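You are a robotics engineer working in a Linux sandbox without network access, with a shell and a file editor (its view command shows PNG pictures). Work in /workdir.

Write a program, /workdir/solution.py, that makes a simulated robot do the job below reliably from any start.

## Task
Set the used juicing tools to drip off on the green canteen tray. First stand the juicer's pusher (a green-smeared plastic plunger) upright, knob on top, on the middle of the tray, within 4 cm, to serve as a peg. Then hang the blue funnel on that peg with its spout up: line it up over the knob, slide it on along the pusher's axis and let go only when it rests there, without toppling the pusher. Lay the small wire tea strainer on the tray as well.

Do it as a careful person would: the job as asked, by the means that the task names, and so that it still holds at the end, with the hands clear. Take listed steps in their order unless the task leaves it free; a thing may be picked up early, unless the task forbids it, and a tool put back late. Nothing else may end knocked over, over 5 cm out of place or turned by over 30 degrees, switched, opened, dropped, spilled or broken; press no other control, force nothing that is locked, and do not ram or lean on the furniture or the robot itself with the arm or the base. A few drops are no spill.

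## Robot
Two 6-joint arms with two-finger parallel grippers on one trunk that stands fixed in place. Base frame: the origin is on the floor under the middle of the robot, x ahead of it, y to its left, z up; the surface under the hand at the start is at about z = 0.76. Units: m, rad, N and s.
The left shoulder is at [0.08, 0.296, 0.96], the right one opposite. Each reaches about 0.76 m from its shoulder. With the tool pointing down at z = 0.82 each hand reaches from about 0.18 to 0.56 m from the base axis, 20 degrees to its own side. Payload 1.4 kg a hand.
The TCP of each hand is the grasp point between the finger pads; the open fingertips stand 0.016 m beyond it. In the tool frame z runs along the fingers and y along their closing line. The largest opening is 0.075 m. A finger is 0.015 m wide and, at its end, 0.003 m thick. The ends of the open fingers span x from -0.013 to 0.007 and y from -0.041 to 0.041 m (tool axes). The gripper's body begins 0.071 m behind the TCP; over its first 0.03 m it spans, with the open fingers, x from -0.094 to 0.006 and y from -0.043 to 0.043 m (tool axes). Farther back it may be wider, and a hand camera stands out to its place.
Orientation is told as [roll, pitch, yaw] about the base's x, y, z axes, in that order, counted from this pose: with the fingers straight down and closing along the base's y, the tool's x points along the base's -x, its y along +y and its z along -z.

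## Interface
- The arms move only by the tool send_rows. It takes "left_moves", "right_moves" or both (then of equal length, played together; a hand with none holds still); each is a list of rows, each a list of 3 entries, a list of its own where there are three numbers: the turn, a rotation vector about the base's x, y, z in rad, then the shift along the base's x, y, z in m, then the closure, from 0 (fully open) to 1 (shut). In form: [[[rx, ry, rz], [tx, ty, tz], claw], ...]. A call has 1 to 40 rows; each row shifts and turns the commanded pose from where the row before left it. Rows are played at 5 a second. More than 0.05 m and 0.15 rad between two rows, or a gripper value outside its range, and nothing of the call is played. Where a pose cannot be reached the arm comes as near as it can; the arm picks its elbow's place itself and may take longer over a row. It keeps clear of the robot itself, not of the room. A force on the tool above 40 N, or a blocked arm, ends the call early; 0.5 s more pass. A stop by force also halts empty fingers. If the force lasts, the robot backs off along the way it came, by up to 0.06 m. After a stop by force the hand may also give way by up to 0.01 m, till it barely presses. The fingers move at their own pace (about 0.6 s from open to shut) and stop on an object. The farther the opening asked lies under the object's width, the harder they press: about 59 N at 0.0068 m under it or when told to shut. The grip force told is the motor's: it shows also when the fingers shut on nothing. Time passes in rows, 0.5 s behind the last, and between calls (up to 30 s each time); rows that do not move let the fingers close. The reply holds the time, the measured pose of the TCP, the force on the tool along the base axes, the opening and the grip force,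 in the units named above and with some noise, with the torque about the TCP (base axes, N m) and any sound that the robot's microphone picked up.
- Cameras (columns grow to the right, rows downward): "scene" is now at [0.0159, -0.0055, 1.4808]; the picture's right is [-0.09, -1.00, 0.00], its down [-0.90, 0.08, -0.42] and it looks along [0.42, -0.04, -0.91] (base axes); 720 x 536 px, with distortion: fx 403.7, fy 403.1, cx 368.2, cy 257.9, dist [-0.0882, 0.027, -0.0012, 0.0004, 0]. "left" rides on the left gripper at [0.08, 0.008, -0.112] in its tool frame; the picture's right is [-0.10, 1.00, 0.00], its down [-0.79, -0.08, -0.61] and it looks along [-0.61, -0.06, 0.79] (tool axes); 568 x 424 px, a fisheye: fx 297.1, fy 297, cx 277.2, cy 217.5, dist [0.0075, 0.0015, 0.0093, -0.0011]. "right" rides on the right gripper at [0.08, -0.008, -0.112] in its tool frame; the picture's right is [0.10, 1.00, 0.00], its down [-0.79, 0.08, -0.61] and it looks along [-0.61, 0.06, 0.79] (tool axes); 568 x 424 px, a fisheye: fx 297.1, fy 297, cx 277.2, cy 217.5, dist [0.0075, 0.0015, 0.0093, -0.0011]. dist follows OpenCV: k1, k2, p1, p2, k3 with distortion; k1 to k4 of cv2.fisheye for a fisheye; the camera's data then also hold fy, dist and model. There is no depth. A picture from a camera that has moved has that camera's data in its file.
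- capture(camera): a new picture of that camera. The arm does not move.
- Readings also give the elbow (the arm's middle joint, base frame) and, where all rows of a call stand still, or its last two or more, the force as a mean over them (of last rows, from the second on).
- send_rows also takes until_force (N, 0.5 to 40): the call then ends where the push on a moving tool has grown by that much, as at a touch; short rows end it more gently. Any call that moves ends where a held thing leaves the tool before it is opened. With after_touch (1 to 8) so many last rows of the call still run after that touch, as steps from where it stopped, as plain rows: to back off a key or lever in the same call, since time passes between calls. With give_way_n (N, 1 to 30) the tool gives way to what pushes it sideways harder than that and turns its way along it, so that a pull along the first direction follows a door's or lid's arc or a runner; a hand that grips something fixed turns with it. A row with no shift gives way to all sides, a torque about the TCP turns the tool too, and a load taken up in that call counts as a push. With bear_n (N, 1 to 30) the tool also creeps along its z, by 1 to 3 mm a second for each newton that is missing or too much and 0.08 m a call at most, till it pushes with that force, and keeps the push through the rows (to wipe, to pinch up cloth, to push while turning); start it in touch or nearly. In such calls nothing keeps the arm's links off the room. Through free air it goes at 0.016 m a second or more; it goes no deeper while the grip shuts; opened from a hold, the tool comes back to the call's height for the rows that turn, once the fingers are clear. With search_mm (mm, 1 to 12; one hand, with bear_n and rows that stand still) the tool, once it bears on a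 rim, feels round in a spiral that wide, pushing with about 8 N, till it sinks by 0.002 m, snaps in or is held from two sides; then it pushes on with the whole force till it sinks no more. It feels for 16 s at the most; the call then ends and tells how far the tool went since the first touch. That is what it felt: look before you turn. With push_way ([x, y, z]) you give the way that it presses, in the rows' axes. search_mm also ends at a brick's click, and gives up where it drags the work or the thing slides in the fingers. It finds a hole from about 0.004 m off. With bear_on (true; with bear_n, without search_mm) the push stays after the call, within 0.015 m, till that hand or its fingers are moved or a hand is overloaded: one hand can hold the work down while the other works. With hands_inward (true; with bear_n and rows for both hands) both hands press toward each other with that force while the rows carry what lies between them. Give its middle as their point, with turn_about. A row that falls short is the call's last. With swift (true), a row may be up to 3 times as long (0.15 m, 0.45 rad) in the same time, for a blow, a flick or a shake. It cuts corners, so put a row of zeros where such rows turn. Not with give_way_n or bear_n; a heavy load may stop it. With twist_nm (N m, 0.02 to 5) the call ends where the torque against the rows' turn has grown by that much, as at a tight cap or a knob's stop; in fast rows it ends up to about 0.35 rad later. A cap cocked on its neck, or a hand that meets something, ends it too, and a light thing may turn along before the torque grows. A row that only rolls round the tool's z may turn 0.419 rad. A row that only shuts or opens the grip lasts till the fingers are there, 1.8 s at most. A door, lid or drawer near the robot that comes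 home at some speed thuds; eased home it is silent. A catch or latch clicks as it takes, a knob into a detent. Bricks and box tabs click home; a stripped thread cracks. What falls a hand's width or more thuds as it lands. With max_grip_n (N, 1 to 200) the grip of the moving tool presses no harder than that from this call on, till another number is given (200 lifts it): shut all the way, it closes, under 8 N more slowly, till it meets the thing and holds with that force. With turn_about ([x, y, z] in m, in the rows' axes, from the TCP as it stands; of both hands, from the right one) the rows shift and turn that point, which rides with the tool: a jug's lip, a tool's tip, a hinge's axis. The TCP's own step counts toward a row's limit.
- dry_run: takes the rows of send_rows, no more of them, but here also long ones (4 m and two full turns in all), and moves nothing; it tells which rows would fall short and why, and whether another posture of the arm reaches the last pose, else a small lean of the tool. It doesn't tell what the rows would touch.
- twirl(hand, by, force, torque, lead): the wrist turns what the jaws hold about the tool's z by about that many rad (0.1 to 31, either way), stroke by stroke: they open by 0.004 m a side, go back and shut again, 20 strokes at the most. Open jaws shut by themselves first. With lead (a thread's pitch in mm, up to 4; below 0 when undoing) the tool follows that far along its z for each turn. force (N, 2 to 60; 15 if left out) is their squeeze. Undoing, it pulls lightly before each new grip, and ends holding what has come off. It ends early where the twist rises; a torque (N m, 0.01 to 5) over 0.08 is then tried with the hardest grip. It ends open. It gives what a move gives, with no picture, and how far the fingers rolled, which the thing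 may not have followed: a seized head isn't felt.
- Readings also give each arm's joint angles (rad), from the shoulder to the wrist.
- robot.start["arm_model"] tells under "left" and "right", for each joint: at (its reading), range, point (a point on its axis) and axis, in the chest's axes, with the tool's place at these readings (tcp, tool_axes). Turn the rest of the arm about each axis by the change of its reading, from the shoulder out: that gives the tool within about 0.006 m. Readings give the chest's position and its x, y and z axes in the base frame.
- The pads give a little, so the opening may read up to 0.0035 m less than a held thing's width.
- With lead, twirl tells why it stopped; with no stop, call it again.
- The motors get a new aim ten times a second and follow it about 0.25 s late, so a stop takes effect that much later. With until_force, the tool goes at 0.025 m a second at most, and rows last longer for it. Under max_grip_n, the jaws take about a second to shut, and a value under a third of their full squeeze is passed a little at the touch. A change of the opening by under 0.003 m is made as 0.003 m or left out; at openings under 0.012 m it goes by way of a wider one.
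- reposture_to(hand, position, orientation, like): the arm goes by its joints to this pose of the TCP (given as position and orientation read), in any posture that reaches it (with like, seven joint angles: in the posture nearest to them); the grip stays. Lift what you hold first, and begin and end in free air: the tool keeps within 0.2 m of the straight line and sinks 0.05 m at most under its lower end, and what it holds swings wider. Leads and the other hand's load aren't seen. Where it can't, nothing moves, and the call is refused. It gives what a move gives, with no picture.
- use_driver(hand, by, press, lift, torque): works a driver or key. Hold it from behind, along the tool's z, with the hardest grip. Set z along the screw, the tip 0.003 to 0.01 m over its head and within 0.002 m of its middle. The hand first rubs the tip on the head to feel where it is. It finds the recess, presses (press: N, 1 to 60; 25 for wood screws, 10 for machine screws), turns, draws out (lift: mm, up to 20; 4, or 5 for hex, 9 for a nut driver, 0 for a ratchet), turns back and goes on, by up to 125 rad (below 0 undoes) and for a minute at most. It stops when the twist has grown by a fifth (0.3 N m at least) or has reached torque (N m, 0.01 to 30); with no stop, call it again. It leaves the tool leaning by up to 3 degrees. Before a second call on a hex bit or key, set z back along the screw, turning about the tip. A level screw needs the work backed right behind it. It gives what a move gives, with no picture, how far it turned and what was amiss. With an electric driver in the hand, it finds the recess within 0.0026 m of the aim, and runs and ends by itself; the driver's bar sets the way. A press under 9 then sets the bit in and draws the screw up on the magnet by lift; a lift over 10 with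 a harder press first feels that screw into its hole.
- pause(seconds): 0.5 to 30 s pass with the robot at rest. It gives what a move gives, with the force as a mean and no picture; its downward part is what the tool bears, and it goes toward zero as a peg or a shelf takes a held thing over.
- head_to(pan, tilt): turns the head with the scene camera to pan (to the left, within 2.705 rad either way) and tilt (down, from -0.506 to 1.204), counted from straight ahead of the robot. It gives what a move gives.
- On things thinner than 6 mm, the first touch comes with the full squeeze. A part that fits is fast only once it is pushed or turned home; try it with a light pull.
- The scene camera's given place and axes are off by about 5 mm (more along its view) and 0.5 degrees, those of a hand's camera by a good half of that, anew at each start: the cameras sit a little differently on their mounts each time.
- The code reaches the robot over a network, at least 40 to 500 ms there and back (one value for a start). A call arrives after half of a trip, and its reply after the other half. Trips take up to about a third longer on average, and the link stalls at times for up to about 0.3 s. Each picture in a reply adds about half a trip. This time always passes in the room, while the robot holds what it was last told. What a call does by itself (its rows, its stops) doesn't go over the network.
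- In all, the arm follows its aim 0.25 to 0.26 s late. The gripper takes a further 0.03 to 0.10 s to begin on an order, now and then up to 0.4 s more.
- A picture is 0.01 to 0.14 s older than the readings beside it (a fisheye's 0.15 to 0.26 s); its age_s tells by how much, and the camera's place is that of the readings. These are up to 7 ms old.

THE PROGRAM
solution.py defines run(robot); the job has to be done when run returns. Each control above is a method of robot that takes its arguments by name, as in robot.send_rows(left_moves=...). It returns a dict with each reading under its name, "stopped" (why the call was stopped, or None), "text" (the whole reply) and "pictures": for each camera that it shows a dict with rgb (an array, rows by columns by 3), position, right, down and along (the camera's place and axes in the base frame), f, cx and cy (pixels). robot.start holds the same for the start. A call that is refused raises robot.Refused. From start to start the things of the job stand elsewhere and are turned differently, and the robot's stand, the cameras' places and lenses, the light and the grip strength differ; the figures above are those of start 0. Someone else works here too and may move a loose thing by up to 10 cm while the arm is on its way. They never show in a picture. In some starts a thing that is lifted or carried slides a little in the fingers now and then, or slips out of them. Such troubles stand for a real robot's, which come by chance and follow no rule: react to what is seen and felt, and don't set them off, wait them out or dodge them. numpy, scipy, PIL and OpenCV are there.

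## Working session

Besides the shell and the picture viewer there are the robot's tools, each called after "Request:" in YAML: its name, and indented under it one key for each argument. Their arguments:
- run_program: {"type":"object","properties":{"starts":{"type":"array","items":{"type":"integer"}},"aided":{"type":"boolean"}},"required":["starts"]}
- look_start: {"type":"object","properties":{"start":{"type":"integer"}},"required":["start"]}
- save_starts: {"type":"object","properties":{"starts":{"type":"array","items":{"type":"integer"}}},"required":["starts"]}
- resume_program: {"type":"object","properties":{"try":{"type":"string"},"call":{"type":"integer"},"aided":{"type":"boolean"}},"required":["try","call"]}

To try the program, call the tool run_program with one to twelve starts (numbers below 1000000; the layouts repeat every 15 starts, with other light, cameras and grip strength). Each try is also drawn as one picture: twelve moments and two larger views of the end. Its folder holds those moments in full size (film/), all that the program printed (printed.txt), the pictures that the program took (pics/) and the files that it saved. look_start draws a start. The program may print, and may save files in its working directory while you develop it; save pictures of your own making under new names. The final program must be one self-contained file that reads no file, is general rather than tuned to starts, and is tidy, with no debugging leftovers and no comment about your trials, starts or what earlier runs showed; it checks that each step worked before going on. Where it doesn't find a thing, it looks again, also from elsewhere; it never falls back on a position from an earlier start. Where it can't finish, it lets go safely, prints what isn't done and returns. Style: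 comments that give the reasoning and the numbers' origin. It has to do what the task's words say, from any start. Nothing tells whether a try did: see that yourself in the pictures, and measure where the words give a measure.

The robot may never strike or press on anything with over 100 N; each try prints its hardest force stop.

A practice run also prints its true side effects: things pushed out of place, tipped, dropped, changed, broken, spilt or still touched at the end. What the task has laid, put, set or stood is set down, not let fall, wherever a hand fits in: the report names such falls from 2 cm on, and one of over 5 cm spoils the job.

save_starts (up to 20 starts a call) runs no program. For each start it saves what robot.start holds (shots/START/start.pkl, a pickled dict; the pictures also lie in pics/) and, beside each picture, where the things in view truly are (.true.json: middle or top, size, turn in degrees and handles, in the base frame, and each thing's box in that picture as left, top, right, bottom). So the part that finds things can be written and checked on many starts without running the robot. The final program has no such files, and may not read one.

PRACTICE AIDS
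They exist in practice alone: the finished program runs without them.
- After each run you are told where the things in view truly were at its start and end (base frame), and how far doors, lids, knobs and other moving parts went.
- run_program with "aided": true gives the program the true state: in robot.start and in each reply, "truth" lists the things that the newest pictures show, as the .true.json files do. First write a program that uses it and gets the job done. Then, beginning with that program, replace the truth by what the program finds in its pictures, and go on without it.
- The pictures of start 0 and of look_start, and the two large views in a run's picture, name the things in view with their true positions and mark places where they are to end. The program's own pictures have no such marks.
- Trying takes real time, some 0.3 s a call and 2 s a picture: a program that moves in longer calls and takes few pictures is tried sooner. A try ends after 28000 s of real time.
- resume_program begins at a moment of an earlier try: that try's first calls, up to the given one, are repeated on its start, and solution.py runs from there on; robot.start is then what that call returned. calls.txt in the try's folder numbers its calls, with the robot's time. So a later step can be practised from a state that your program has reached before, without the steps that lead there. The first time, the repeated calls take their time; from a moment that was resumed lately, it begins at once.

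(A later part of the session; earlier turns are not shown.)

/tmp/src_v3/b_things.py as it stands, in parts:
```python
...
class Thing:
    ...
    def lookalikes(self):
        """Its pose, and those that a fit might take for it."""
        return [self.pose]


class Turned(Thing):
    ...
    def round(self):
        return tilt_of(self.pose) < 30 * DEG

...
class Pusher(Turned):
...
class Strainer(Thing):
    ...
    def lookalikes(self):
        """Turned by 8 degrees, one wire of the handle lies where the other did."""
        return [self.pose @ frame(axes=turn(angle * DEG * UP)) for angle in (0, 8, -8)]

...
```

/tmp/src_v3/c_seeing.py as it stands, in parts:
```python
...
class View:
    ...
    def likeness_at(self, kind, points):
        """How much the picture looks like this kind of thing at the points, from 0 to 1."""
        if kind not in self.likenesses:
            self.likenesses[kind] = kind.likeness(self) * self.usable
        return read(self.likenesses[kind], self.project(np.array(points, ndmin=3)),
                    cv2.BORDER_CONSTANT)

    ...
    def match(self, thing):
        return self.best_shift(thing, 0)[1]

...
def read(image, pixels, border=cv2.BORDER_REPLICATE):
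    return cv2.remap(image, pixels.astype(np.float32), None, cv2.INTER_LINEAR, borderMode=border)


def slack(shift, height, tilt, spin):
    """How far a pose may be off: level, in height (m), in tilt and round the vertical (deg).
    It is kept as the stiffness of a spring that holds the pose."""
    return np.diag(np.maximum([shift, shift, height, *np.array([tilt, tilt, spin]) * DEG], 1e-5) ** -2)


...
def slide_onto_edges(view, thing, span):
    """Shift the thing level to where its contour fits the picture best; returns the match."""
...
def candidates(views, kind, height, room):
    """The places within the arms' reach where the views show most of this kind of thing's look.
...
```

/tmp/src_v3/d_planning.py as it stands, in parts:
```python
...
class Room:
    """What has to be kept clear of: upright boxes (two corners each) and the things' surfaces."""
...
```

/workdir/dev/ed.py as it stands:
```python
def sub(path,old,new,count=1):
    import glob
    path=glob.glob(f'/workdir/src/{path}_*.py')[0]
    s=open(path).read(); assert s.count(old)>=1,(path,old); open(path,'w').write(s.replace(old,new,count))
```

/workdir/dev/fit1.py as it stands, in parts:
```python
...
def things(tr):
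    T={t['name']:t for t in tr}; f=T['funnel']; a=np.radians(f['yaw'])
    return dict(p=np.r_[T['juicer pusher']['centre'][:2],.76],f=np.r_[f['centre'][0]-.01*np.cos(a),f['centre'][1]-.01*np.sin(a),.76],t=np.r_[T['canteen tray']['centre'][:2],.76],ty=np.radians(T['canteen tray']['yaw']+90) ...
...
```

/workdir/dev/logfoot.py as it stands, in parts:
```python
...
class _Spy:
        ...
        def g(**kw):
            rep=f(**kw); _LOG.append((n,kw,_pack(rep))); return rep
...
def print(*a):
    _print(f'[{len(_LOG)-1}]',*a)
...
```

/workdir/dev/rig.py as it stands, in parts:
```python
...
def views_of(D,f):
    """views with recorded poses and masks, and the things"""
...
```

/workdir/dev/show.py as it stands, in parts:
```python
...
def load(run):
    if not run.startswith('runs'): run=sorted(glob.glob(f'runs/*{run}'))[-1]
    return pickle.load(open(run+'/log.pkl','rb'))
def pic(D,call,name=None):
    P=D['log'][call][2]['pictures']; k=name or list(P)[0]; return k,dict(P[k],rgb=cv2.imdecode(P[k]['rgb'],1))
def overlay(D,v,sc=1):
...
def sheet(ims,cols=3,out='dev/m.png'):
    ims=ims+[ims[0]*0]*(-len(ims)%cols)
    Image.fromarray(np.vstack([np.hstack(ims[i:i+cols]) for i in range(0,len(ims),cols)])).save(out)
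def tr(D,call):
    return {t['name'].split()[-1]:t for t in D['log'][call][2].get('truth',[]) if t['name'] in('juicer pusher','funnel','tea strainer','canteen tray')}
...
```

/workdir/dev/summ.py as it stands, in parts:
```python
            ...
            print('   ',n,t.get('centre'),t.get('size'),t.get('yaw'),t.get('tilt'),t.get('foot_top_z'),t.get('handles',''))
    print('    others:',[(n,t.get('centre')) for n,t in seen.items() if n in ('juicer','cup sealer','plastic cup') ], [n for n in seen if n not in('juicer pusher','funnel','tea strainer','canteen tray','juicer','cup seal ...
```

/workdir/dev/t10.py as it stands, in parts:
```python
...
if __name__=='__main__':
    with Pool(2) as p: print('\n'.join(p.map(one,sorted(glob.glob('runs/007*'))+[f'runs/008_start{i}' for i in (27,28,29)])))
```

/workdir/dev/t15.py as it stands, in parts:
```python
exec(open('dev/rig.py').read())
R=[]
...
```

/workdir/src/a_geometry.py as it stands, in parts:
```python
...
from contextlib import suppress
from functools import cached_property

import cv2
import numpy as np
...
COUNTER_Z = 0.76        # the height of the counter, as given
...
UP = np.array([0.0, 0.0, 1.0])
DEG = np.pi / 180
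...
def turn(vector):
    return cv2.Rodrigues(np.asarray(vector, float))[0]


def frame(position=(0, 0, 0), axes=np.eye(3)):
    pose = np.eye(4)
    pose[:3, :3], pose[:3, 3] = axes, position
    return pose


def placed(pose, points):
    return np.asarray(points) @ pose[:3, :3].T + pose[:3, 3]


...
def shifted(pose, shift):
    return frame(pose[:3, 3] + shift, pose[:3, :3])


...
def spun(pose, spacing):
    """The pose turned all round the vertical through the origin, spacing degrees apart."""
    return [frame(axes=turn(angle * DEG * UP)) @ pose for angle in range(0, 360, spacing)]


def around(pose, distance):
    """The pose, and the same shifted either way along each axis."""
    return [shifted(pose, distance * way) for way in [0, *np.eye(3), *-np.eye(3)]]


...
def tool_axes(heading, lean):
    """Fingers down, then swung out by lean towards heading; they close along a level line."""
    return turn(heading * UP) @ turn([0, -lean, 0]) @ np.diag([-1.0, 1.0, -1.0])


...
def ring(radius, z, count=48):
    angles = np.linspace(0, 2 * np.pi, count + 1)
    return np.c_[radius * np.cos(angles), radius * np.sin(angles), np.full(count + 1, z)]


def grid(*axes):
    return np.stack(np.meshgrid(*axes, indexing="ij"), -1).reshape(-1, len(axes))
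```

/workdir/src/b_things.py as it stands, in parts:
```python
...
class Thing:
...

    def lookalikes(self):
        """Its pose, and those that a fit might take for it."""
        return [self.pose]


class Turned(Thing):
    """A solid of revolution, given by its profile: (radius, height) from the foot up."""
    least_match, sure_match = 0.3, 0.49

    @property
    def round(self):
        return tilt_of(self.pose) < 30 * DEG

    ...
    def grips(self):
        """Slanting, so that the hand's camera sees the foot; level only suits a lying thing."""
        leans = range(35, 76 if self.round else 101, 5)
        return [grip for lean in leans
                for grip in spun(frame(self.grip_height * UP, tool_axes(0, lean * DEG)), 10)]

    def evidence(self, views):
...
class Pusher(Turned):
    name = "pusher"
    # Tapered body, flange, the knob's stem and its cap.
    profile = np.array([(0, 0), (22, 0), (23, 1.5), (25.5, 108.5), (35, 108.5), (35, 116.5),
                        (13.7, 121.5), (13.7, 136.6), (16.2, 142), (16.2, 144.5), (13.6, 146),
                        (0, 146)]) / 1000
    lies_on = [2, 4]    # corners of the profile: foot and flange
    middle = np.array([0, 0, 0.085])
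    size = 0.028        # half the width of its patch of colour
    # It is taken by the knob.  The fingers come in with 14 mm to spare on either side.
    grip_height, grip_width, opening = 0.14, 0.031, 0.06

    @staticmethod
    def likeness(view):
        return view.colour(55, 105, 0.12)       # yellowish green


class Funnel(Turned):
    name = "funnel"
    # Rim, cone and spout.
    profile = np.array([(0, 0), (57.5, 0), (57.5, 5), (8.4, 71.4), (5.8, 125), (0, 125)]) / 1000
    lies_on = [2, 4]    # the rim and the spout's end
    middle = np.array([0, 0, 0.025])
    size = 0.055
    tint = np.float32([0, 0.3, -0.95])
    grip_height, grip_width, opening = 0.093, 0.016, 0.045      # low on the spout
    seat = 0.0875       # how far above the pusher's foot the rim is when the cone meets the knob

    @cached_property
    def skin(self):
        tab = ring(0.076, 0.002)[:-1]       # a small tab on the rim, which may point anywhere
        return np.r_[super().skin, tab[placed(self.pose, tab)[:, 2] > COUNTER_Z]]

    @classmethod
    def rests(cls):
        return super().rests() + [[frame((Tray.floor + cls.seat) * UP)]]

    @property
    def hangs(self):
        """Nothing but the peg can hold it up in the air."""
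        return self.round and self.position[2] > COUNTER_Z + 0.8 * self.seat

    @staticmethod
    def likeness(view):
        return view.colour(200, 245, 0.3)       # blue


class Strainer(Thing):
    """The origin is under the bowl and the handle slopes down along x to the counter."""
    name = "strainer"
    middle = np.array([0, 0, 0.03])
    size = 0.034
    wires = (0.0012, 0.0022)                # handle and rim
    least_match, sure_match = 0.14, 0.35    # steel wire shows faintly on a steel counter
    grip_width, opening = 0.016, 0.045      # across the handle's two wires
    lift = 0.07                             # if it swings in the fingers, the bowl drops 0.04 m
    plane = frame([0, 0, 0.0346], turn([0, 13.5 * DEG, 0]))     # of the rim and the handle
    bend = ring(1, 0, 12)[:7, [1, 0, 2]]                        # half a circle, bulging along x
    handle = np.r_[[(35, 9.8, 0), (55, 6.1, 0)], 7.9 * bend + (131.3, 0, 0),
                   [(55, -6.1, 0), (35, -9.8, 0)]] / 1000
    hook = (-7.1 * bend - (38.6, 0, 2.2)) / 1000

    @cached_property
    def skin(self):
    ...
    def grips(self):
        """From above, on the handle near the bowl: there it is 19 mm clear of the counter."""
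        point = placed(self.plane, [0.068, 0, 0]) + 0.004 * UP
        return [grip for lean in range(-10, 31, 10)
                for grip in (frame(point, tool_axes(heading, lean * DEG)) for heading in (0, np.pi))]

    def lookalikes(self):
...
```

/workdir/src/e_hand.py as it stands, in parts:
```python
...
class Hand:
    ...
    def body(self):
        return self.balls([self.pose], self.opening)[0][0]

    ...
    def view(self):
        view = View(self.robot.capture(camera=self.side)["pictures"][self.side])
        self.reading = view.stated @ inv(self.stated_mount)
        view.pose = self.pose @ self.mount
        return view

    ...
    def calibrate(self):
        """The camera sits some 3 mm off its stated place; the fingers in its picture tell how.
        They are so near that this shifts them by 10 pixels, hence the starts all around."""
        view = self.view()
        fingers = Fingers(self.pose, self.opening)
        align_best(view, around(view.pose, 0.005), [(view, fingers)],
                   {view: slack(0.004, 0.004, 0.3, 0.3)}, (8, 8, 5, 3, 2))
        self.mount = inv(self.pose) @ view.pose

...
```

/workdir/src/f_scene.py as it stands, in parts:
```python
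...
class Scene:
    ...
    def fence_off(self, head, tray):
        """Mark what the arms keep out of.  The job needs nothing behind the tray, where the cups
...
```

```bash
cd /workdir && python3 - <<'E'
exec(open('/workdir/dev/ed.py').read())
sub('e','''around(view.pose, 0.005), [(view, fingers)],
                   {view: slack(0.004, 0.004, 0.3, 0.3)}, (8, 8, 5, 3, 2))''','''around(view.pose, 0.005) + around(view.pose, 0.01), [(view, fingers)],
                   {view: slack(0.004, 0.004, 0.3, 0.3)}, (8, 8, 5, 3, 2))''')
exec(open('dev/rig.py').read())
runs=sorted(glob.glob('runs/007*'))+sorted(glob.glob('runs/008*'))[:3]
names=set()
for run in runs:
    D=load(run); T={}
    for l in D['log'][:8]:
        for t in l[2].get('truth',[]): T.setdefault(t['name'],t)
    names|=set(T)
    t0=np.array(T['serving tray']['top'][:2])
    lid=[t for c,t in D['ev'] if t.startswith('lid')][0]
    print(run[9:],'tray',t0,T['serving tray']['yaw'],lid,' '.join(f"{n.split()[-1]}{(np.array(T[n]['centre'][:2])-t0).round(2)}" for n in T if 'centre' in T[n] and any(k in n for k in ('cup','pusher','funnel','straw','bottle','juicer','plug','socket')) and 'latch' not in n and 'sealer' not in n))
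print(names)
for n,t in T.items(): print({k:v for k,v in t.items() if k in('name','centre','size','yaw')})
E
```

```text
start15 tray [ 0.39 -0.14] -90.0 lid [-0.053  0.432] 8168 pusher[0.15 0.29] funnel[-0.02  0.31] strainer[0.1 0.5] lid[0.07 0.51] juicer[0.09 0.51] cord[0.24 0.41] cup[0.24 0.15]
start16 tray [ 0.44 -0.09] -90.0 lid [-0.052  0.433] 9500 pusher[0.25 0.31] funnel[-0.03  0.31] lid[0.07 0.51] strainer[0.1 0.5]
start17 tray [ 0.49 -0.14] -90.0 lid [-0.049  0.437] 9868 pusher[0.16 0.32] funnel[0.   0.32] lid[0.07 0.51]
start18 tray [ 0.49 -0.14] -90.0 lid [-0.049  0.431] 10012 pusher[0.21 0.32] funnel[-0.01  0.31] lid[0.07 0.51]
start19 tray [ 0.44 -0.14] -90.0 lid [-0.053  0.437] 7916 pusher[0.19 0.32] funnel[-0.03  0.32] lid[0.07 0.51] juicer[0.09 0.51] strainer[0.1 0.5]
start20 tray [ 0.44 -0.09] -90.0 lid [-0.048  0.435] 7561 pusher[0.23 0.29] funnel[-0.01  0.33] lid[0.07 0.51] juicer[0.09 0.51] strainer[0.1 0.5] cup[0.1  0.64]
start21 tray [ 0.49 -0.09] -90.0 lid [-0.053  0.433] 9343 pusher[0.25 0.29] funnel[0.02 0.32] lid[0.07 0.51] juicer[0.09 0.51] strainer[0.1 0.5]
start22 tray [ 0.39 -0.19] -90.0 lid [-0.052  0.436] 12654 pusher[0.13 0.33] funnel[-0.03  0.34] lid[0.07 0.51] strainer[0.1 0.5] cup[0.1  0.64] juicer[0.09 0.51]
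start23 tray [ 0.39 -0.19] -90.0 lid [-0.052  0.429] 10543 pusher[0.18 0.3 ] funnel[-0.02  0.35] lid[0.07 0.51] strainer[0.1 0.5] cup[0.1  0.64] juicer[0.09 0.51]
start24 tray [ 0.39 -0.19] -90.0 lid [-0.055  0.435] 10156 pusher[0.17 0.29] funnel[-0.    0.31] lid[0.07 0.51] strainer[0.1 0.5] cup[0.1  0.64] juicer[0.09 0.51]
start25 tray [ 0.414 -0.087] 91.0 lid [-0.026  0.432] 10822 pusher[0.26 0.33] funnel[0.01 0.31] lid[0.1 0.5] juicer[0.12 0.5 ] strainer[0.13 0.5 ]
start26 tray [ 0.44 -0.14] -90.0 lid [-0.051  0.435] 10074 pusher[0.21 0.3 ] funnel[0.02 0.33] lid[0.07 0.51] juicer[0.09 0.51] strainer[0.1 0.5]
start27 tray [ 0.49 -0.19] -90.0 lid [-0.052  0.431] 7934 pusher[0.12 0.32] funnel[-0.02  0.31] lid[0.07 0.51] strainer[0.1 0.5]
start28 tray [ 0.44 -0.14] -90.0 lid [-0.05   0.431] 13319 pusher[0.18 0.27] funnel[0.02 0.32] lid[0.07 0.51] juicer[0.09 0.51] strainer[0.1 0.5]
start29 tray [ 0.39 -0.14] -90.0 lid [-0.053  0.437] 8695 pusher[0.26 0.33] funnel[0.02 0.31] cup[0.1  0.64] lid[0.07 0.51] juicer[0.09 0.51] strainer[0.1 0.5]
{'left juicer latch', 'film roll', 'juicer', 'sealer drawer', 'juicer lid', 'juicer pusher', 'right juicer latch', 'pulp box', 'tool drawer', 'yellow power lead', 'tea strainer', 'juicer cord', 'canteen tray', 'pulp lump', 'funnel', 'cup sealer', 'plastic cup', 'juicer strainer', 'sealer plate', 'serving tray', 'sealer power switch'}
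{'name': 'juicer pusher', 'centre': [0.648, 0.19, 0.833], 'size': [0.07, 0.07, 0.146], 'yaw': 89.0}
{'name': 'serving tray', 'size': [0.37, 0.26], 'yaw': -90.0}
{'name': 'funnel', 'centre': [0.407, 0.171, 0.822], 'size': [0.135, 0.115, 0.125], 'yaw': 19.0}
{'name': 'tea strainer', 'centre': [0.229, 0.336, 0.784], 'size': [0.184, 0.065, 0.047], 'yaw': 93.0}
{'name': 'canteen tray', 'centre': [0.39, -0.14, 0.771], 'size': [0.43, 0.32, 0.022], 'yaw': -90.0}
{'name': 'pulp lump', 'centre': [0.355, 0.371, 0.792], 'size': [0.026, 0.026, 0.018], 'yaw': 99.0}
{'name': 'pulp box', 'centre': [0.356, 0.367, 0.805], 'size': [0.068, 0.099, 0.072], 'yaw': -90.0}
{'name': 'cup sealer', 'centre': [0.352, -0.507, 0.97], 'size': [0.249, 0.192, 0.42], 'yaw': -90.0}
{'name': 'left juicer latch', 'centre': [0.439, 0.451, 0.89]}
{'name': 'sealer drawer', 'centre': [0.316, -0.512, 0.822]}
{'name': 'yellow power lead', 'centre': [0.395, 0.63, 1.003]}
{'name': 'plastic cup', 'centre': [0.491, 0.504, 0.823], 'size': [0.095, 0.095, 0.125], 'yaw': 110.0}
{'name': 'juicer lid', 'centre': [0.462, 0.367, 0.947], 'size': [0.162, 0.254, 0.09], 'yaw': -90.0}
{'name': 'juicer', 'centre': [0.484, 0.367, 0.835], 'size': [0.155, 0.3, 0.15], 'yaw': -90.0}
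{'name': 'juicer strainer', 'centre': [0.49, 0.361, 0.889], 'size': [0.114, 0.111, 0.038], 'yaw': -90.0}
{'name': 'right juicer latch', 'centre': [0.439, 0.283, 0.89]}
{'name': 'film roll', 'centre': [0.356, -0.512, 1.152]}
{'name': 'sealer plate', 'centre': [0.341, -0.512, 0.944]}
```

```bash
cd /workdir && python3 dev/show.py runs/009_start46 ev 27 46 | grep -i "pusher" | cut -c1-120 | head -30; python3 dev/show.py runs/009_start46 ev 82 156 | grep -v evidence | cut -c1-170; python3 dev/show.py runs/009_start37 ev 112 128 | grep -v evidence | cut -c1-170;  cat runs/009_start44/printed.txt; grep -n "def truthposes" -A16 dev/t1.py
```

```text
32 evidence pusher [0.608 0.159 0.76 ] 0 0.45
32 evidence pusher [0.718 0.459 0.76 ] 0 0.47
32 evidence pusher [0.51  0.218 0.76 ] 0 0.32
32 evidence pusher [0.566 0.119 0.76 ] 0 0.42
32 evidence pusher [0.549 0.031 0.76 ] 0 0.35
32 evidence pusher [0.749 0.367 0.783] 84 0.31
32 evidence pusher [0.232 0.523 0.783] 84 0.53
32 evidence pusher [0.456 0.153 0.783] 84 0.74
32 evidence pusher [0.763 0.61  0.783] 84 0.65
32 evidence pusher [0.215 0.376 0.783] 84 0.86
38 evidence pusher [0.558 0.096 0.76 ] 0 0.41
38 evidence pusher [0.487 0.165 0.76 ] 0 0.52
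38 evidence pusher [0.565 0.573 0.76 ] 0 0.6
38 evidence pusher [0.164 0.503 0.76 ] 0 0.51
38 evidence pusher [0.562 0.052 0.76 ] 0 0.35
38 evidence pusher [0.215 0.431 0.783] 84 0.71
38 evidence pusher [0.479 0.167 0.783] 84 0.68
38 evidence pusher [0.46  0.144 0.783] 84 0.7
38 evidence pusher [0.732 0.345 0.783] 84 0.15
38 evidence pusher [0.647 0.362 0.783] 84 0.78
46 evidence pusher [0.595 0.16  0.76 ] 0 0.48
46 evidence pusher [0.792 0.43  0.76 ] 0 0.4
46 evidence pusher [0.204 0.137 0.76 ] 0 0.35
46 evidence pusher [0.49  0.146 0.76 ] 0 0.5
46 evidence pusher [0.202 0.418 0.76 ] 0 0.64
46 evidence pusher [0.69  0.207 0.783] 84 1.44
46 evidence pusher [0.69  0.207 0.783] 84 1.45
46 evidence pusher [0.749 0.408 0.783] 84 0.73
46 evidence pusher [0.189 0.262 0.783] 84 0.49
46 evidence pusher [0.72  0.474 0.783] 84 0.76
82 FIT13 survey f[9, -3, 0] s[9, -2, 0] p[38, 61, 40] sup t0.98 f0.97 s0.57 p0.93 | t0.99 f0.93 s0.83 p0.85 | t0.99 f0.86 s0.37 p0.87
83 route [[0.22, 0.33, 1.02]] 0.027
88 FIT14 survey f[9, -6, 0] s[10, -4, 0] p[38, 57, 40] sup t0.95 f0.95 s0.53 p0.91 | t1.0 f0.91 s0.89 p0.8 | t1.0 f0.88 s0.49 p0.87
88 plan left 0.022 0.033 lean 10 head 96
88 route [[0.224, 0.322, 1.022], [0.256, 0.34, 0.928], [0.306, 0.34, 0.858]] 0.005
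91 FIT15 watch strainer f[9, -6, 0] s[1, 8, 0] p[38, 57, 40] sup f0.05 s0.85
91 match 0.64
93 FIT16 watch strainer f[9, -6, 0] s[0, 7, 0] p[38, 57, 40] sup f0.03 s0.77
93 match 0.68
95 FIT17 watch strainer f[9, -6, 0] s[1, 7, 0] p[38, 57, 40] sup f0.05 s0.79
95 match 0.71
101 FIT18 watch strainer f[9, -6, 0] s[1, 7, 0] p[38, 57, 40] sup f0.05 s0.78
101 match 0.65
105 width 0.017
107 in hand 0.76 width 0.017 slid [-0. -1. -1.] [-1.  2. -1.]
107 place 0.031 [-0.015  0.135  0.004 -0.    -0.    -2.356]
108 route [[0.295, 0.34, 0.853], [0.298, 0.339, 0.852], [0.298, 0.339, 0.852]] 0.028
151 lowered -0.2 after 42 
155 route [[0.246, 0.343, 0.994], [0.25, 0.35, 1.07], [0.25, 0.35, 1.07]] 0.025
124 lowered 30.3 after 18 p[0.388, -0.192, 0.837]0
128 route [[0.22, 0.33, 1.02]] 0.03
[124] Could not lay the strainer on the tray yet: the strainer is not where it was
[194] Done: all three tools are on the tray.
3:def truthposes(tr):
4-    out={}
5-    for t in tr:
6-        n=t['name']; a=t.get('yaw',0)*DEG; e=np.array([np.cos(a),np.sin(a),0])
7-        if n=='juicer pusher': out['pusher']=frame([*t['centre'][:2],t['foot_top_z'][0]])
8-        if n=='funnel': out['funnel']=frame(np.r_[t['centre'][:2],t['foot_top_z'][0]]-.01*e)
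9-        if n=='tea strainer': out['strainer']=frame(np.r_[t['centre'][:2],t['foot_top_z'][0]]+.046*e,turn((a+np.pi)*UP))
10-        if n=='canteen tray': out['tray']=frame([*t['centre'][:2],.76],turn(((a+np.pi)%np.pi-np.pi/2)*UP))
11-    return out
12-if __name__=='__main__':
13-  for i in sorted(int(p.split('/')[1]) for p in glob.glob('shots/*')):
14-    s=pickle.load(open(f'shots/{i}/start.pkl','rb')); T=truthposes(json.load(open(f'shots/{i}/pics/000_scene.true.json'))['things'])
15-    t0=time.time(); v=View(s['pictures']['scene']); tray=find_tray(v); line=f"{i} tray {(step_between(T['tray'],tray.pose)[[0,1,5]]*[1e3,1e3,57]).round(0)} {v.support(tray):.2f}"
16-    for kind in(Pusher,Funnel,Strainer):
17-        res=[]
18-        for k,p in enumerate(candidates(v,kind,8)):
19-            th=[kind(frame(p-kind.middle,turn(a*UP))) for a in (np.arange(0,360,10)*DEG if kind is Strainer else [0])]
```

```bash
cd /workdir && python3 dev/show.py runs/009_start37 ev 60 112 | grep -v evidence | cut -c1-170; python3 dev/show.py runs/009_start44 ev 115 135 | grep -v evidence | cut -c1-170; python3 - <<'E'
exec(open('dev/rig.py').read())
D=load('runs/009_start37')
for c in range(60,127):
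    t=tr(D,c)
    if 'funnel' in t and c%3==0: print(c,t['funnel']['centre'],t['funnel']['tilt'],end='; ')
D=load('runs/009_start44');print()
for c in range(112,135):
    t=tr(D,c)
    if 'strainer' in t: print(c,t['strainer']['centre'],end='; ')
E
```

```text
62 FIT9 watch funnel f[-36, 48, 0] p[-3, 3, 0] s[-2, 1, 0] sup f0.1 s0.24
62 match 0.03
65 route [[0.25, 0.35, 1.07]] 0.028
67 route [[0.24, -0.24, 1.07]] 0.03
72 FIT10 survey t[-2, 2, 0] p[-2, 2, 0] s[-1, 1, 0] f[-1, 1, 0] sup t0.92 p0.91 s0.83 f0.96 | t1.0 p0.99 s0.76 f0.92 | t0.96 p0.88 s0.64 f0.79
72 plan right 0.057 0.061 lean 35 head 50
72 route [[0.372, 0.068, 0.94]] 0.03
75 FIT11 watch funnel p[-2, 2, 0] s[-1, 1, 0] f[-6, 3, 0] sup t0.97 s0.37 f0.92
75 match 0.69
77 FIT12 watch funnel p[-2, 2, 0] s[-1, 1, 0] f[-6, 3, 0] sup t1.0 s0.19 f0.89
77 match 0.64
79 FIT13 watch funnel p[-2, 2, 0] s[-1, 1, 0] f[-8, 3, 0] sup t1.0 s0.33 f0.92
79 match 0.62
84 FIT14 watch funnel p[-2, 2, 0] s[-1, 1, 0] f[-8, 4, 0] sup t1.0 s0.3 f0.84
84 match 0.65
91 width 0.0166
94 in hand 0.62 width 0.0166 slid [-0. -0.  0.] [ 0.  0. -1.]
94 place 0.06 [0.    0.    0.088 0.    0.    1.396]
94 route [[0.387, 0.045, 0.924], [0.387, -0.14, 1.065], [0.387, -0.19, 1.035]] 0.017
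98 in hand 0.08 width 0.0142 slid [-0. -0.  0.] [ 1. -1.  3.]
98 again the funnel does not sit in the fingers as it should
101 in hand 0.09 width 0.0142 slid [-1.  0.  0.] [ 1. -1.  3.]
101 again the funnel does not sit in the fingers as it should
104 in hand 0.09 width 0.0142 slid [-1. -0.  0.] [ 2. -1.  4.]
104 again the funnel does not sit in the fingers as it should
105 route [[0.385, -0.141, 1.067], [0.387, 0.045, 0.925], [0.387, 0.095, 0.895]] 0.019
119 FIT17 survey f[0, 0, 2] p[-1, 2, 0] s[-2, -144, 0] sup t0.98 f0.87 p0.28 s0.41 | t0.98 f0.98 p0.88 s0.48 | t0.87 f0.83 p0.75 s0.57
119 plan left 0.03 0.037 lean 10 head 87
119 route [[0.249, 0.358, 1.085], [0.228, 0.363, 1.028], [0.228, 0.313, 0.858]] 0.018
122 FIT18 watch strainer f[0, 0, 2] p[-1, 2, 0] s[0, -151, 0] sup s0.45
122 match 0.33
125 route [[0.225, 0.32, 0.975], [0.25, 0.35, 1.07], [0.25, 0.35, 1.07]] 0.029
130 FIT19 survey f[0, 0, 2] p[-1, 2, 0] sup t0.97 f0.88 p0.28 | t0.98 f0.97 p0.94 | t0.91 f0.81 p0.72
131 route [[0.22, 0.33, 1.02]] 0.029
60 [0.394, 0.101, 0.822] 0; 63 [0.394, 0.101, 0.822] 0; 66 [0.394, 0.101, 0.822] 0; 69 [0.394, 0.101, 0.822] 0; 72 [0.394, 0.101, 0.822] 0; 75 [0.394, 0.101, 0.822] 0; 78 [0.394, 0.101, 0.822] 0; 81 [0.394, 0.101, 0.822] 0; 84 [0.394, 0.101, 0.822] 0; 87 [0.394, 0.101, 0.822] 0; 90 [0.394, 0.101, 0.822] 0; 93 [0.394, 0.103, 0.862] 1; 96 [0.385, -0.171, 0.982] 3; 99 [0.385, -0.171, 0.982] 3; 102 [0.385, -0.171, 0.982] 3; 105 [0.385, -0.171, 0.982] 3; 108 [0.39, 0.095, 0.838] 2; 111 [0.392, 0.098, 0.837] 1; 114 [0.393, 0.099, 0.832] 1; 117 [0.392, 0.099, 0.826] 1; 120 [0.394, 0.102, 0.823] 1; 123 [0.396, 0.103, 0.823] 0; 126 [0.397, 0.104, 0.822] 0; 
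112 [0.229, 0.336, 0.784]; 113 [0.229, 0.336, 0.784]; 114 [0.229, 0.336, 0.784]; 115 [0.229, 0.336, 0.784]; 116 [0.229, 0.336, 0.784]; 117 [0.229, 0.336, 0.784]; 118 [0.229, 0.336, 0.784]; 119 [0.229, 0.336, 0.784]; 120 [0.229, 0.336, 0.784]; 121 [0.229, 0.336, 0.784]; 122 [0.229, 0.336, 0.784]; 123 [0.229, 0.336, 0.784]; 124 [0.229, 0.336, 0.784]; 125 [0.229, 0.336, 0.784]; 126 [0.229, 0.336, 0.784]; 127 [0.229, 0.336, 0.784]; 128 [0.229, 0.336, 0.784]; 129 [0.229, 0.336, 0.784]; 130 [0.229, 0.336, 0.784]; 131 [0.229, 0.336, 0.784]; 132 [0.229, 0.336, 0.784]; 133 [0.229, 0.336, 0.784]; 134 [0.229, 0.336, 0.784]; 
```

```bash
cd /workdir && python3 - <<'E'
exec(open('dev/rig.py').read())
D=load('runs/009_start37')
ims=[]
caps=[i for i in range(90,100) if D['log'][i][0]=='capture']
for c in caps[:4]:
    k,p=pic(D,c); im=p['rgb']; ims.append(im[::-1,::-1].copy() if k!='scene' else im[40:464,60:628].copy())
D=load('runs/009_start44')
ims+= [overlay(D,D['fits'][17]['views'][1]),overlay(D,D['fits'][18]['views'][0])]
sheet(ims)
print(caps)
for c,t in D['ev']:
    if 'evidence strainer' in t: print(c,t)
E
```

```text
[94, 96, 97, 98, 99]
8 evidence strainer [0.476 0.232 0.76 ] 0 0.48
8 evidence strainer [0.674 0.468 0.76 ] 0 0.72
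8 evidence strainer [ 0.218 -0.43   0.76 ] 0 0.71
8 evidence strainer [0.223 0.231 0.76 ] 0 1.04
8 evidence strainer [ 0.188 -0.078  0.76 ] 0 0.58
65 evidence strainer [0.225 0.235 0.76 ] 0 0.98
119 evidence strainer [0.224 0.233 0.76 ] 0 0.97
130 evidence strainer [0.694 0.495 0.76 ] 0 0.59
130 evidence strainer [0.749 0.212 0.76 ] 0 0.41
130 evidence strainer [ 0.198 -0.059  0.76 ] 0 0.81
130 evidence strainer [0.224 0.227 0.76 ] 0 0.96
130 evidence strainer [ 0.218 -0.446  0.76 ] 0 0.6
136 evidence strainer [0.225 0.382 0.76 ] 0 1.5
136 evidence strainer [ 0.188 -0.092  0.76 ] 0 0.9
136 evidence strainer [0.758 0.624 0.76 ] 0 0.55
136 evidence strainer [0.689 0.145 0.76 ] 0 0.14
136 evidence strainer [0.223 0.23  0.76 ] 0 0.8
194 evidence strainer [ 0.322 -0.038  0.764] 0 2.38
```

View /workdir/dev/m.png

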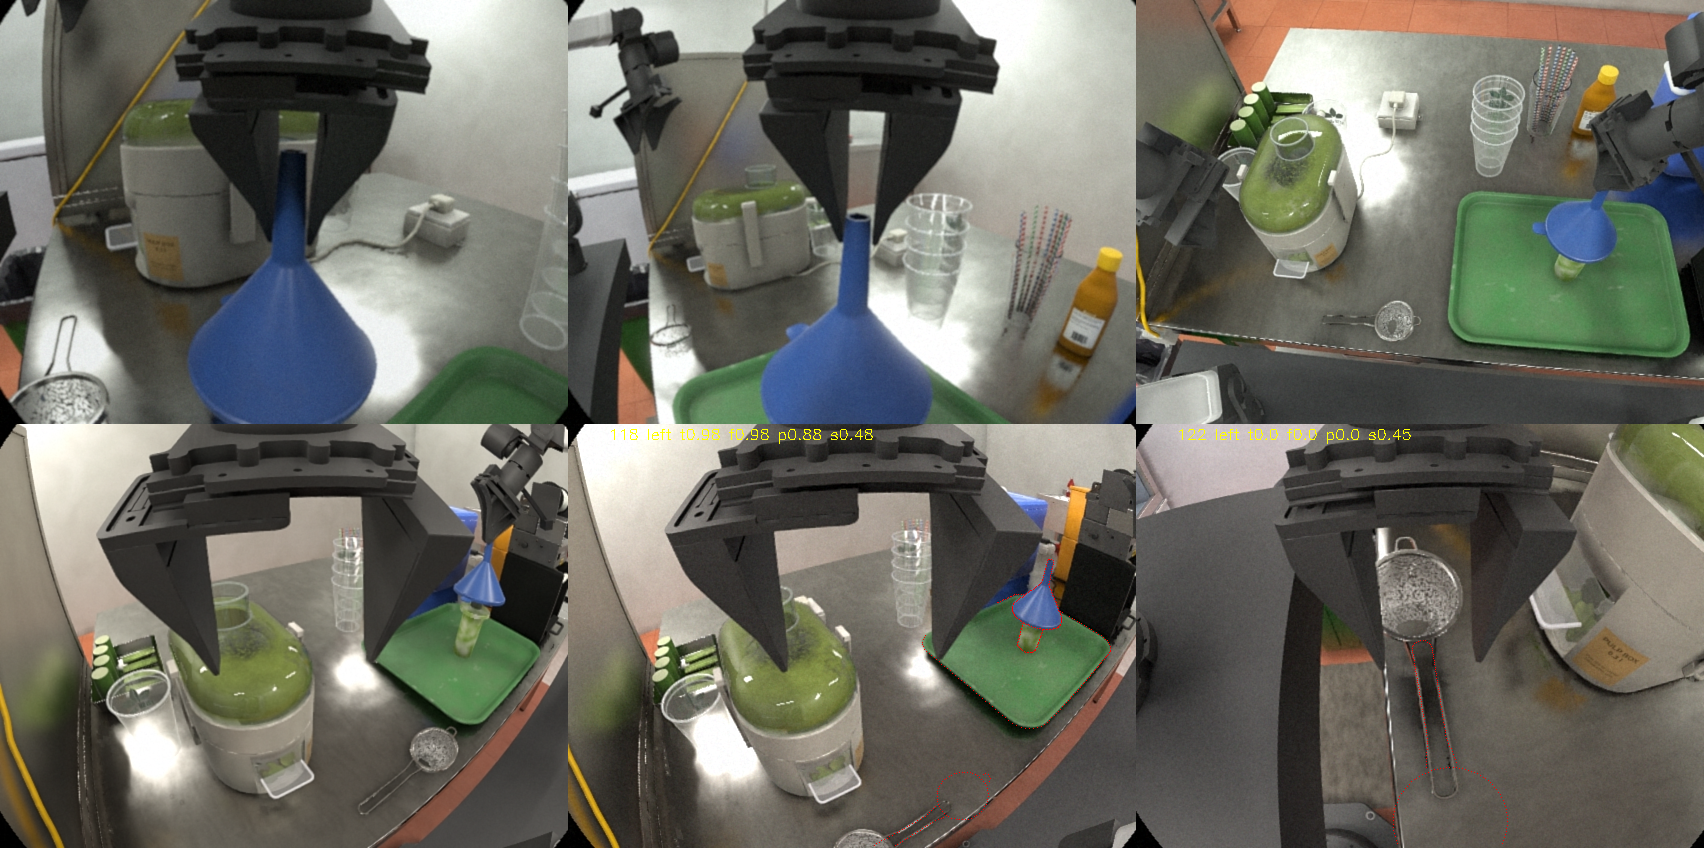

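```bash
cd /workdir && cat > dev/t16.py <<'E'
exec(open('dev/rig.py').read())
for run in sorted(glob.glob('runs/'+sys.argv[1])):
    D=load(run); out=[]
    for f in D['fits']:
        if f['tag']!='watch strainer': continue
        job,V=views_of(D,f); v=list(V.values())[0]; s=job.things[Strainer]
        mesh = placed(s.pose @ s.plane, np.r_[ring(0.01, -0.01, 8), ring(0.022, -0.008, 16)])
        beside = placed(s.pose @ s.plane, ring(0.05, -0.012, 24))
        out.append(f"{v.match(s):.2f}/{v.likeness_at(Strainer,mesh).mean():.2f}/{v.likeness_at(Strainer,beside).mean():.2f}")
    print(run[5:],*out[:9])
E
python3 dev/t16.py '00[89]*'
python3 - <<'E'
exec(open('dev/rig.py').read())
D=load('runs/009_start46'); ims=[]
for i in (5,6):
    job,V=views_of(D,D['fits'][i])
    cell = 0.004
    xs, ys = np.arange(0.14, 0.86, cell), np.arange(-0.45, 0.6, cell)
    points = grid(xs, ys, [0.792]).reshape(len(xs), len(ys), 3)
    plan=np.dstack([v.likeness_at(Pusher,points) for v in V.values()])
    ims.append(cv2.resize(np.uint8(255*plan)[::-1,::-1],(568,424)))
    ims+=[overlay(D,v) for v in D['fits'][i]['views'][:2]]
sheet(ims)
E
```

```text
008_start27 0.59/0.80/0.36 0.60/0.80/0.38 0.61/0.80/0.26 0.44/0.80/0.22
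008_start28 0.66/0.72/0.36 0.70/0.73/0.25 0.64/0.74/0.05 0.63/0.53/0.06 0.54/0.75/0.20 0.65/0.60/0.18 0.66/0.79/0.08 0.68/0.49/0.08
008_start29 0.48/0.60/0.28 0.43/0.69/0.28 0.41/0.54/0.24 0.47/0.69/0.27 0.52/0.71/0.24 0.62/0.66/0.23
008_start30 0.38/0.77/0.32 0.53/0.76/0.31 0.52/0.75/0.21 0.66/0.68/0.20 0.61/0.69/0.23
008_start31 0.49/0.74/0.32 0.59/0.76/0.32 0.60/0.73/0.28 0.62/0.71/0.27
008_start32 0.09/0.31/0.20 0.49/0.81/0.35 0.33/0.79/0.38 0.69/0.81/0.32 0.64/0.68/0.33 0.63/0.79/0.36 0.59/0.83/0.34
008_start33 0.63/0.79/0.31 0.61/0.80/0.23 0.57/0.78/0.24 0.64/0.78/0.10
008_start34 0.58/0.72/0.26 0.59/0.62/0.23 0.59/0.59/0.24 0.58/0.60/0.25
008_start35 0.21/0.57/0.44 0.50/0.71/0.28 0.70/0.72/0.08 0.75/0.47/0.12 0.73/0.13/0.06
008_start36 0.52/0.82/0.42 0.53/0.85/0.31 0.64/0.84/0.20 0.60/0.85/0.24
008_start37 0.66/0.73/0.17 0.74/0.75/0.21 0.72/0.77/0.04 0.68/0.53/0.07 0.66/0.74/0.28 0.67/0.72/0.18 0.71/0.73/0.04 0.73/0.47/0.07
008_start38 0.67/0.63/0.22 0.66/0.76/0.16 0.78/0.75/0.07 0.69/0.47/0.07
009_start28 0.61/0.64/0.24 0.69/0.72/0.26 0.64/0.72/0.04 0.62/0.60/0.08
009_start37 0.49/0.68/0.37 0.52/0.70/0.34 0.55/0.74/0.38 0.47/0.71/0.35
009_start39 0.56/0.80/0.36 0.62/0.79/0.33 0.61/0.81/0.36 0.65/0.71/0.30
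009_start40 0.55/0.80/0.30 0.56/0.78/0.32 0.59/0.79/0.26 0.55/0.78/0.31 0.58/0.79/0.31 0.63/0.78/0.30 0.52/0.80/0.28 0.60/0.79/0.32 0.64/0.73/0.28
009_start41 0.64/0.77/0.31 0.69/0.78/0.30 0.62/0.76/0.11 0.65/0.48/0.08
009_start42 0.52/0.83/0.43 0.59/0.79/0.41 0.55/0.81/0.26 0.54/0.80/0.27
009_start43 0.62/0.75/0.28 0.68/0.76/0.23 0.68/0.75/0.05 0.67/0.49/0.06
009_start44 0.33/0.39/0.30 0.51/0.76/0.35 0.59/0.76/0.25 0.54/0.76/0.24 0.64/0.70/0.24
009_start45 0.63/0.81/0.31 0.61/0.82/0.26 0.62/0.77/0.31 0.61/0.77/0.30
009_start46 0.64/0.77/0.36 0.68/0.81/0.30 0.71/0.73/0.28 0.65/0.72/0.25 0.65/0.79/0.35 0.72/0.81/0.27 0.70/0.71/0.23 0.62/0.73/0.25 0.12/0.22/0.14
009_start47 0.57/0.78/0.34 0.63/0.81/0.33 0.66/0.79/0.40 0.59/0.76/0.39
009_start48 0.63/0.81/0.34 0.64/0.78/0.29 0.61/0.78/0.24 0.62/0.78/0.05
```

View /workdir/dev/m.png

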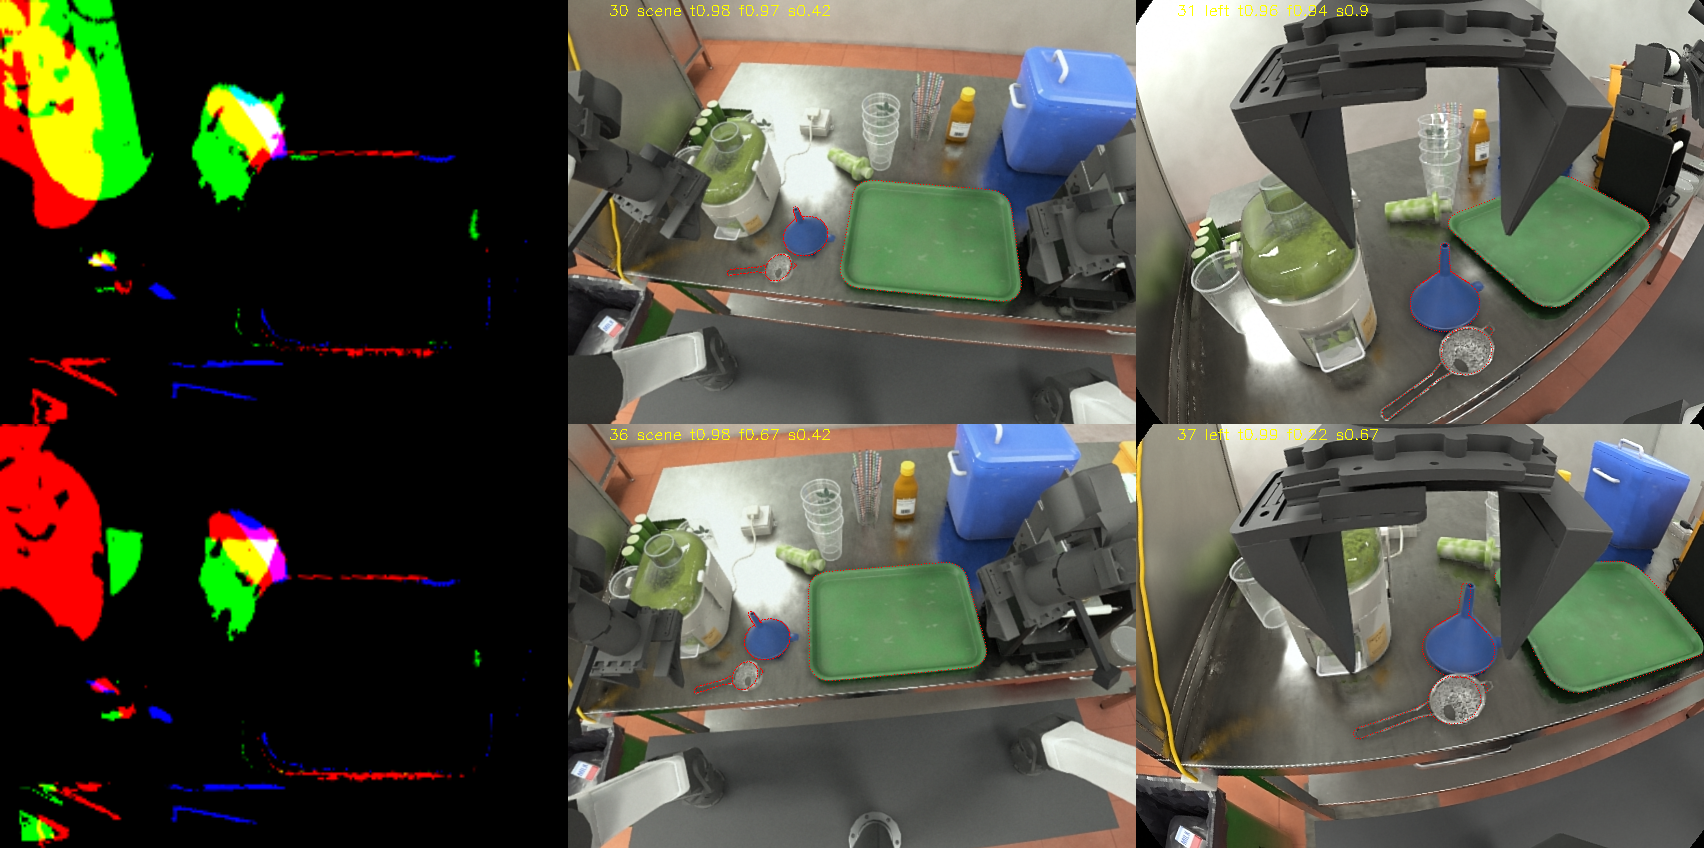

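```bash
cd /workdir && python3 - <<'E'
exec(open('dev/rig.py').read())
D=load('runs/009_start46')
job,V=views_of(D,D['fits'][0]); job.scene.fence_off(V['scene'],job.things[Tray]); boxes=job.scene.boxes; print(np.round(boxes,3))
for i in (5,6):
    job,V=views_of(D,D['fits'][i]); views=list(V.values())
    room=Room(boxes,job.things.values())
    rests=Pusher.rests()[1]
    C=candidates(views,Pusher,COUNTER_Z + placed(rests[0], Pusher.middle)[2],room); print(C)
    p=C[0]
    for v in views:
        print([round(float(slide_onto_edges(v,Pusher(shifted(r,[*p[:2],COUNTER_Z])),12)),2) for r in rests])
E
```

```text
[[[ 0.641 -1.     0.   ]
  [ 2.     0.111  1.15 ]]

 [[ 0.306 -1.     0.   ]
  [ 2.    -0.329  1.18 ]]

 [[ 0.     0.56   0.   ]
  [ 2.     2.     2.   ]]

 [[-1.    -1.     0.   ]
  [ 0.14   1.     0.86 ]]

 [[ 0.377  0.323  0.   ]
  [ 0.697  0.543  1.   ]]]
[[0.72       0.446      0.79216285]
 [0.148      0.498      0.79216285]
 [0.548      0.182      0.79216285]
 [0.784      0.522      0.79216285]
 [0.236      0.462      0.79216285]]
[0.41, 0.38, 0.3, 0.3, 0.27, 0.24, 0.23, 0.26, 0.27, 0.25, 0.26, 0.29, 0.37, 0.33, 0.37, 0.34, 0.31, 0.29, 0.28, 0.31, 0.3, 0.32, 0.35, 0.41]
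[0.21, 0.19, 0.18, 0.21, 0.23, 0.25, 0.28, 0.26, 0.32, 0.3, 0.23, 0.24, 0.22, 0.18, 0.23, 0.25, 0.24, 0.22, 0.24, 0.26, 0.29, 0.25, 0.24, 0.22]
[0.32, 0.34, 0.37, 0.39, 0.45, 0.56, 0.36, 0.34, 0.28, 0.23, 0.22, 0.28, 0.24, 0.33, 0.4, 0.33, 0.36, 0.47, 0.33, 0.32, 0.26, 0.27, 0.24, 0.27]
[[0.168      0.526      0.79216285]
 [0.536      0.154      0.79216285]
 [0.572      0.194      0.79216285]
 [0.72       0.446      0.79216285]
 [0.768      0.482      0.79216285]]
[0.33, 0.34, 0.31, 0.29, 0.36, 0.31, 0.36, 0.32, 0.25, 0.26, 0.29, 0.31, 0.36, 0.37, 0.32, 0.41, 0.34, 0.31, 0.31, 0.31, 0.28, 0.33, 0.35, 0.36]
[0.3, 0.26, 0.3, 0.27, 0.26, 0.32, 0.29, 0.24, 0.17, 0.18, 0.23, 0.23, 0.23, 0.3, 0.31, 0.27, 0.28, 0.24, 0.23, 0.24, 0.2, 0.21, 0.3, 0.31]
[0.33, 0.32, 0.33, 0.37, 0.33, 0.27, 0.47, 0.45, 0.41, 0.34, 0.32, 0.41, 0.35, 0.31, 0.27, 0.23, 0.28, 0.42, 0.29, 0.35, 0.3, 0.28, 0.3, 0.32]
```

```bash
cd /workdir && python3 - <<'E'
exec(open('/workdir/dev/ed.py').read())
sub('a','from functools import cached_property\n','from functools import cached_property\nfrom itertools import product\n')
# things
sub('b','''    def lookalikes(self):
        """Its pose, and those that a fit might take for it."""
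        return [self.pose]

''','''    def lookalikes(self):
        """Its pose, and those that a fit might take for it."""
        return [self.pose]

    def suits(self, grip, width):
        """Whether the fingers can close to this width there with nothing else of it in the way:
        nothing wider between them, and nothing as far back as the gripper's body."""
        x, y, z = placed(inv(grip), self.skin).T
        between = (z < 0.018) & (x < 0.01) & (x > 0.8 * z - 0.018)
        return z.min() > -0.065 and np.abs(y[between]).max() < width / 2 + 0.003

''')
sub('b','''        """Slanting, so that the hand's camera sees the foot; level only suits a lying thing."""
        leans = range(35, 76 if self.round else 101, 5)
        return [grip for lean in leans
                for grip in spun(frame(self.grip_height * UP, tool_axes(0, lean * DEG)), 10)]
''','''        """Widths, each with a family of tool poses that differ by a turn round the axis.

        Standing, it is taken slantwise at the first site, so that the hand's camera sees the
        foot.  Lying, it may have to be taken at any site and with the hand either way round.
        """
        ways = (product(self.sites[:1], range(35, 76, 5), [0]) if self.round else
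                product(self.sites, range(35, 146, 10), [0, np.pi]))
        grips = [(width, frame(height * UP, tool_axes(0, lean * DEG) @ turn(roll * UP)))
                 for (height, width), lean, roll in ways]
        return [(width, spun(grip, 10)) for width, grip in grips if self.suits(grip, width)]
''')
sub('b','''    # It is taken by the knob.  The fingers come in with 14 mm to spare on either side.
    grip_height, grip_width, opening = 0.14, 0.031, 0.06
''','''    sites = [(0.14, 0.031), (0.065, 0.049), (0.025, 0.047)]     # to grip: height and width
''')
sub('b','''    grip_height, grip_width, opening = 0.093, 0.016, 0.045      # low on the spout
''','''    sites = [(0.093, 0.016), (0.084, 0.016)]                    # low on the spout
''')
sub('b','''    grip_width, opening = 0.016, 0.045      # across the handle's two wires
''','')
sub('b','''        """From above, on the handle near the bowl: there it is 19 mm clear of the counter."""
        point = placed(self.plane, [0.068, 0, 0]) + 0.004 * UP
        return [grip for lean in range(-10, 31, 10)
                for grip in (frame(point, tool_axes(heading, lean * DEG)) for heading in (0, np.pi))]
''','''        """From above, across the handle's two wires.  Next to the bowl the handle is 19 mm clear
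        of the counter; farther out it can be taken only if it lies on something."""
        points = placed(self.plane, grid([0.068, 0.09, 0.115], [0], [0])) + 0.004 * UP
        return [(0.016, [frame(point, tool_axes(heading, lean * DEG))])
                for point, heading, lean in product(points, (0, np.pi), range(-10, 31, 10))]
''')
E
python3 - <<'E'
exec(open('dev/rig.py').read())
for K in (Pusher,Funnel):
    for pose in (np.eye(4),K.rests()[1][0]):
        t=K(shifted(pose,[0,0,.76])); print(K.name,[(round(g[0][2,3],3),round(np.arccos(-g[0][2,2])/DEG),int(g[0][1,1]<0)) for w,g in t.grips()])
E
```

```text
pusher [(np.float64(0.14), 35, 0), (np.float64(0.14), 40, 0), (np.float64(0.14), 45, 0), (np.float64(0.14), 50, 0), (np.float64(0.14), 55, 0), (np.float64(0.14), 60, 0), (np.float64(0.14), 65, 0), (np.float64(0.14), 70, 0), (np.float64(0.14), 75, 0)]
pusher [(np.float64(0.14), 35, 0), (np.float64(0.14), 35, 1), (np.float64(0.14), 45, 0), (np.float64(0.14), 45, 1), (np.float64(0.14), 55, 0), (np.float64(0.14), 55, 1), (np.float64(0.14), 65, 0), (np.float64(0.14), 65, 1), (np.float64(0.14), 75, 0), (np.float64(0.14), 85, 0), (np.float64(0.14), 95, 0), (np.float64(0.14), 105, 0), (np.float64(0.065), 55, 1), (np.float64(0.065), 65, 1), (np.float64(0.065), 75, 1), (np.float64(0.065), 85, 0), (np.float64(0.065), 85, 1), (np.float64(0.065), 95, 0), (np.float64(0.065), 95, 1), (np.float64(0.065), 105, 0), (np.float64(0.065), 105, 1), (np.float64(0.065), 115, 0), (np.float64(0.065), 115, 1), (np.float64(0.065), 125, 0), (np.float64(0.065), 125, 1), (np.float64(0.065), 135, 0), (np.float64(0.065), 135, 1), (np.float64(0.025), 75, 0), (np.float64(0.025), 75, 1), (np.float64(0.025), 85, 0), (np.float64(0.025), 85, 1), (np.float64(0.025), 95, 0), (np.float64(0.025), 95, 1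), (np.float64(0.025), 105, 0), (np.float64(0.025), 105, 1), (np.float64(0.025), 115, 0), (np.float64(0.025), 115, 1), (np.float64(0.025), 125, 0), (np.float64(0.025), 125, 1), (np.float64(0.025), 135, 0), (np.float64(0.025), 135, 1), (np.float64(0.025), 145, 0), (np.float64(0.025), 145, 1)]
funnel [(np.float64(0.093), 35, 0), (np.float64(0.093), 40, 0), (np.float64(0.093), 45, 0), (np.float64(0.093), 50, 0), (np.float64(0.093), 55, 0), (np.float64(0.093), 60, 0), (np.float64(0.093), 65, 0), (np.float64(0.093), 70, 0), (np.float64(0.093), 75, 0)]
funnel [(np.float64(0.093), 35, 0), (np.float64(0.093), 35, 1), (np.float64(0.093), 45, 0), (np.float64(0.093), 45, 1), (np.float64(0.093), 55, 0), (np.float64(0.093), 55, 1), (np.float64(0.093), 65, 0), (np.float64(0.093), 65, 1), (np.float64(0.093), 75, 0), (np.float64(0.093), 75, 1), (np.float64(0.084), 35, 1), (np.float64(0.084), 45, 1), (np.float64(0.084), 55, 0), (np.float64(0.084), 55, 1), (np.float64(0.084), 65, 0), (np.float64(0.084), 65, 1), (np.float64(0.084), 75, 0), (np.float64(0.084), 75, 1)]
```

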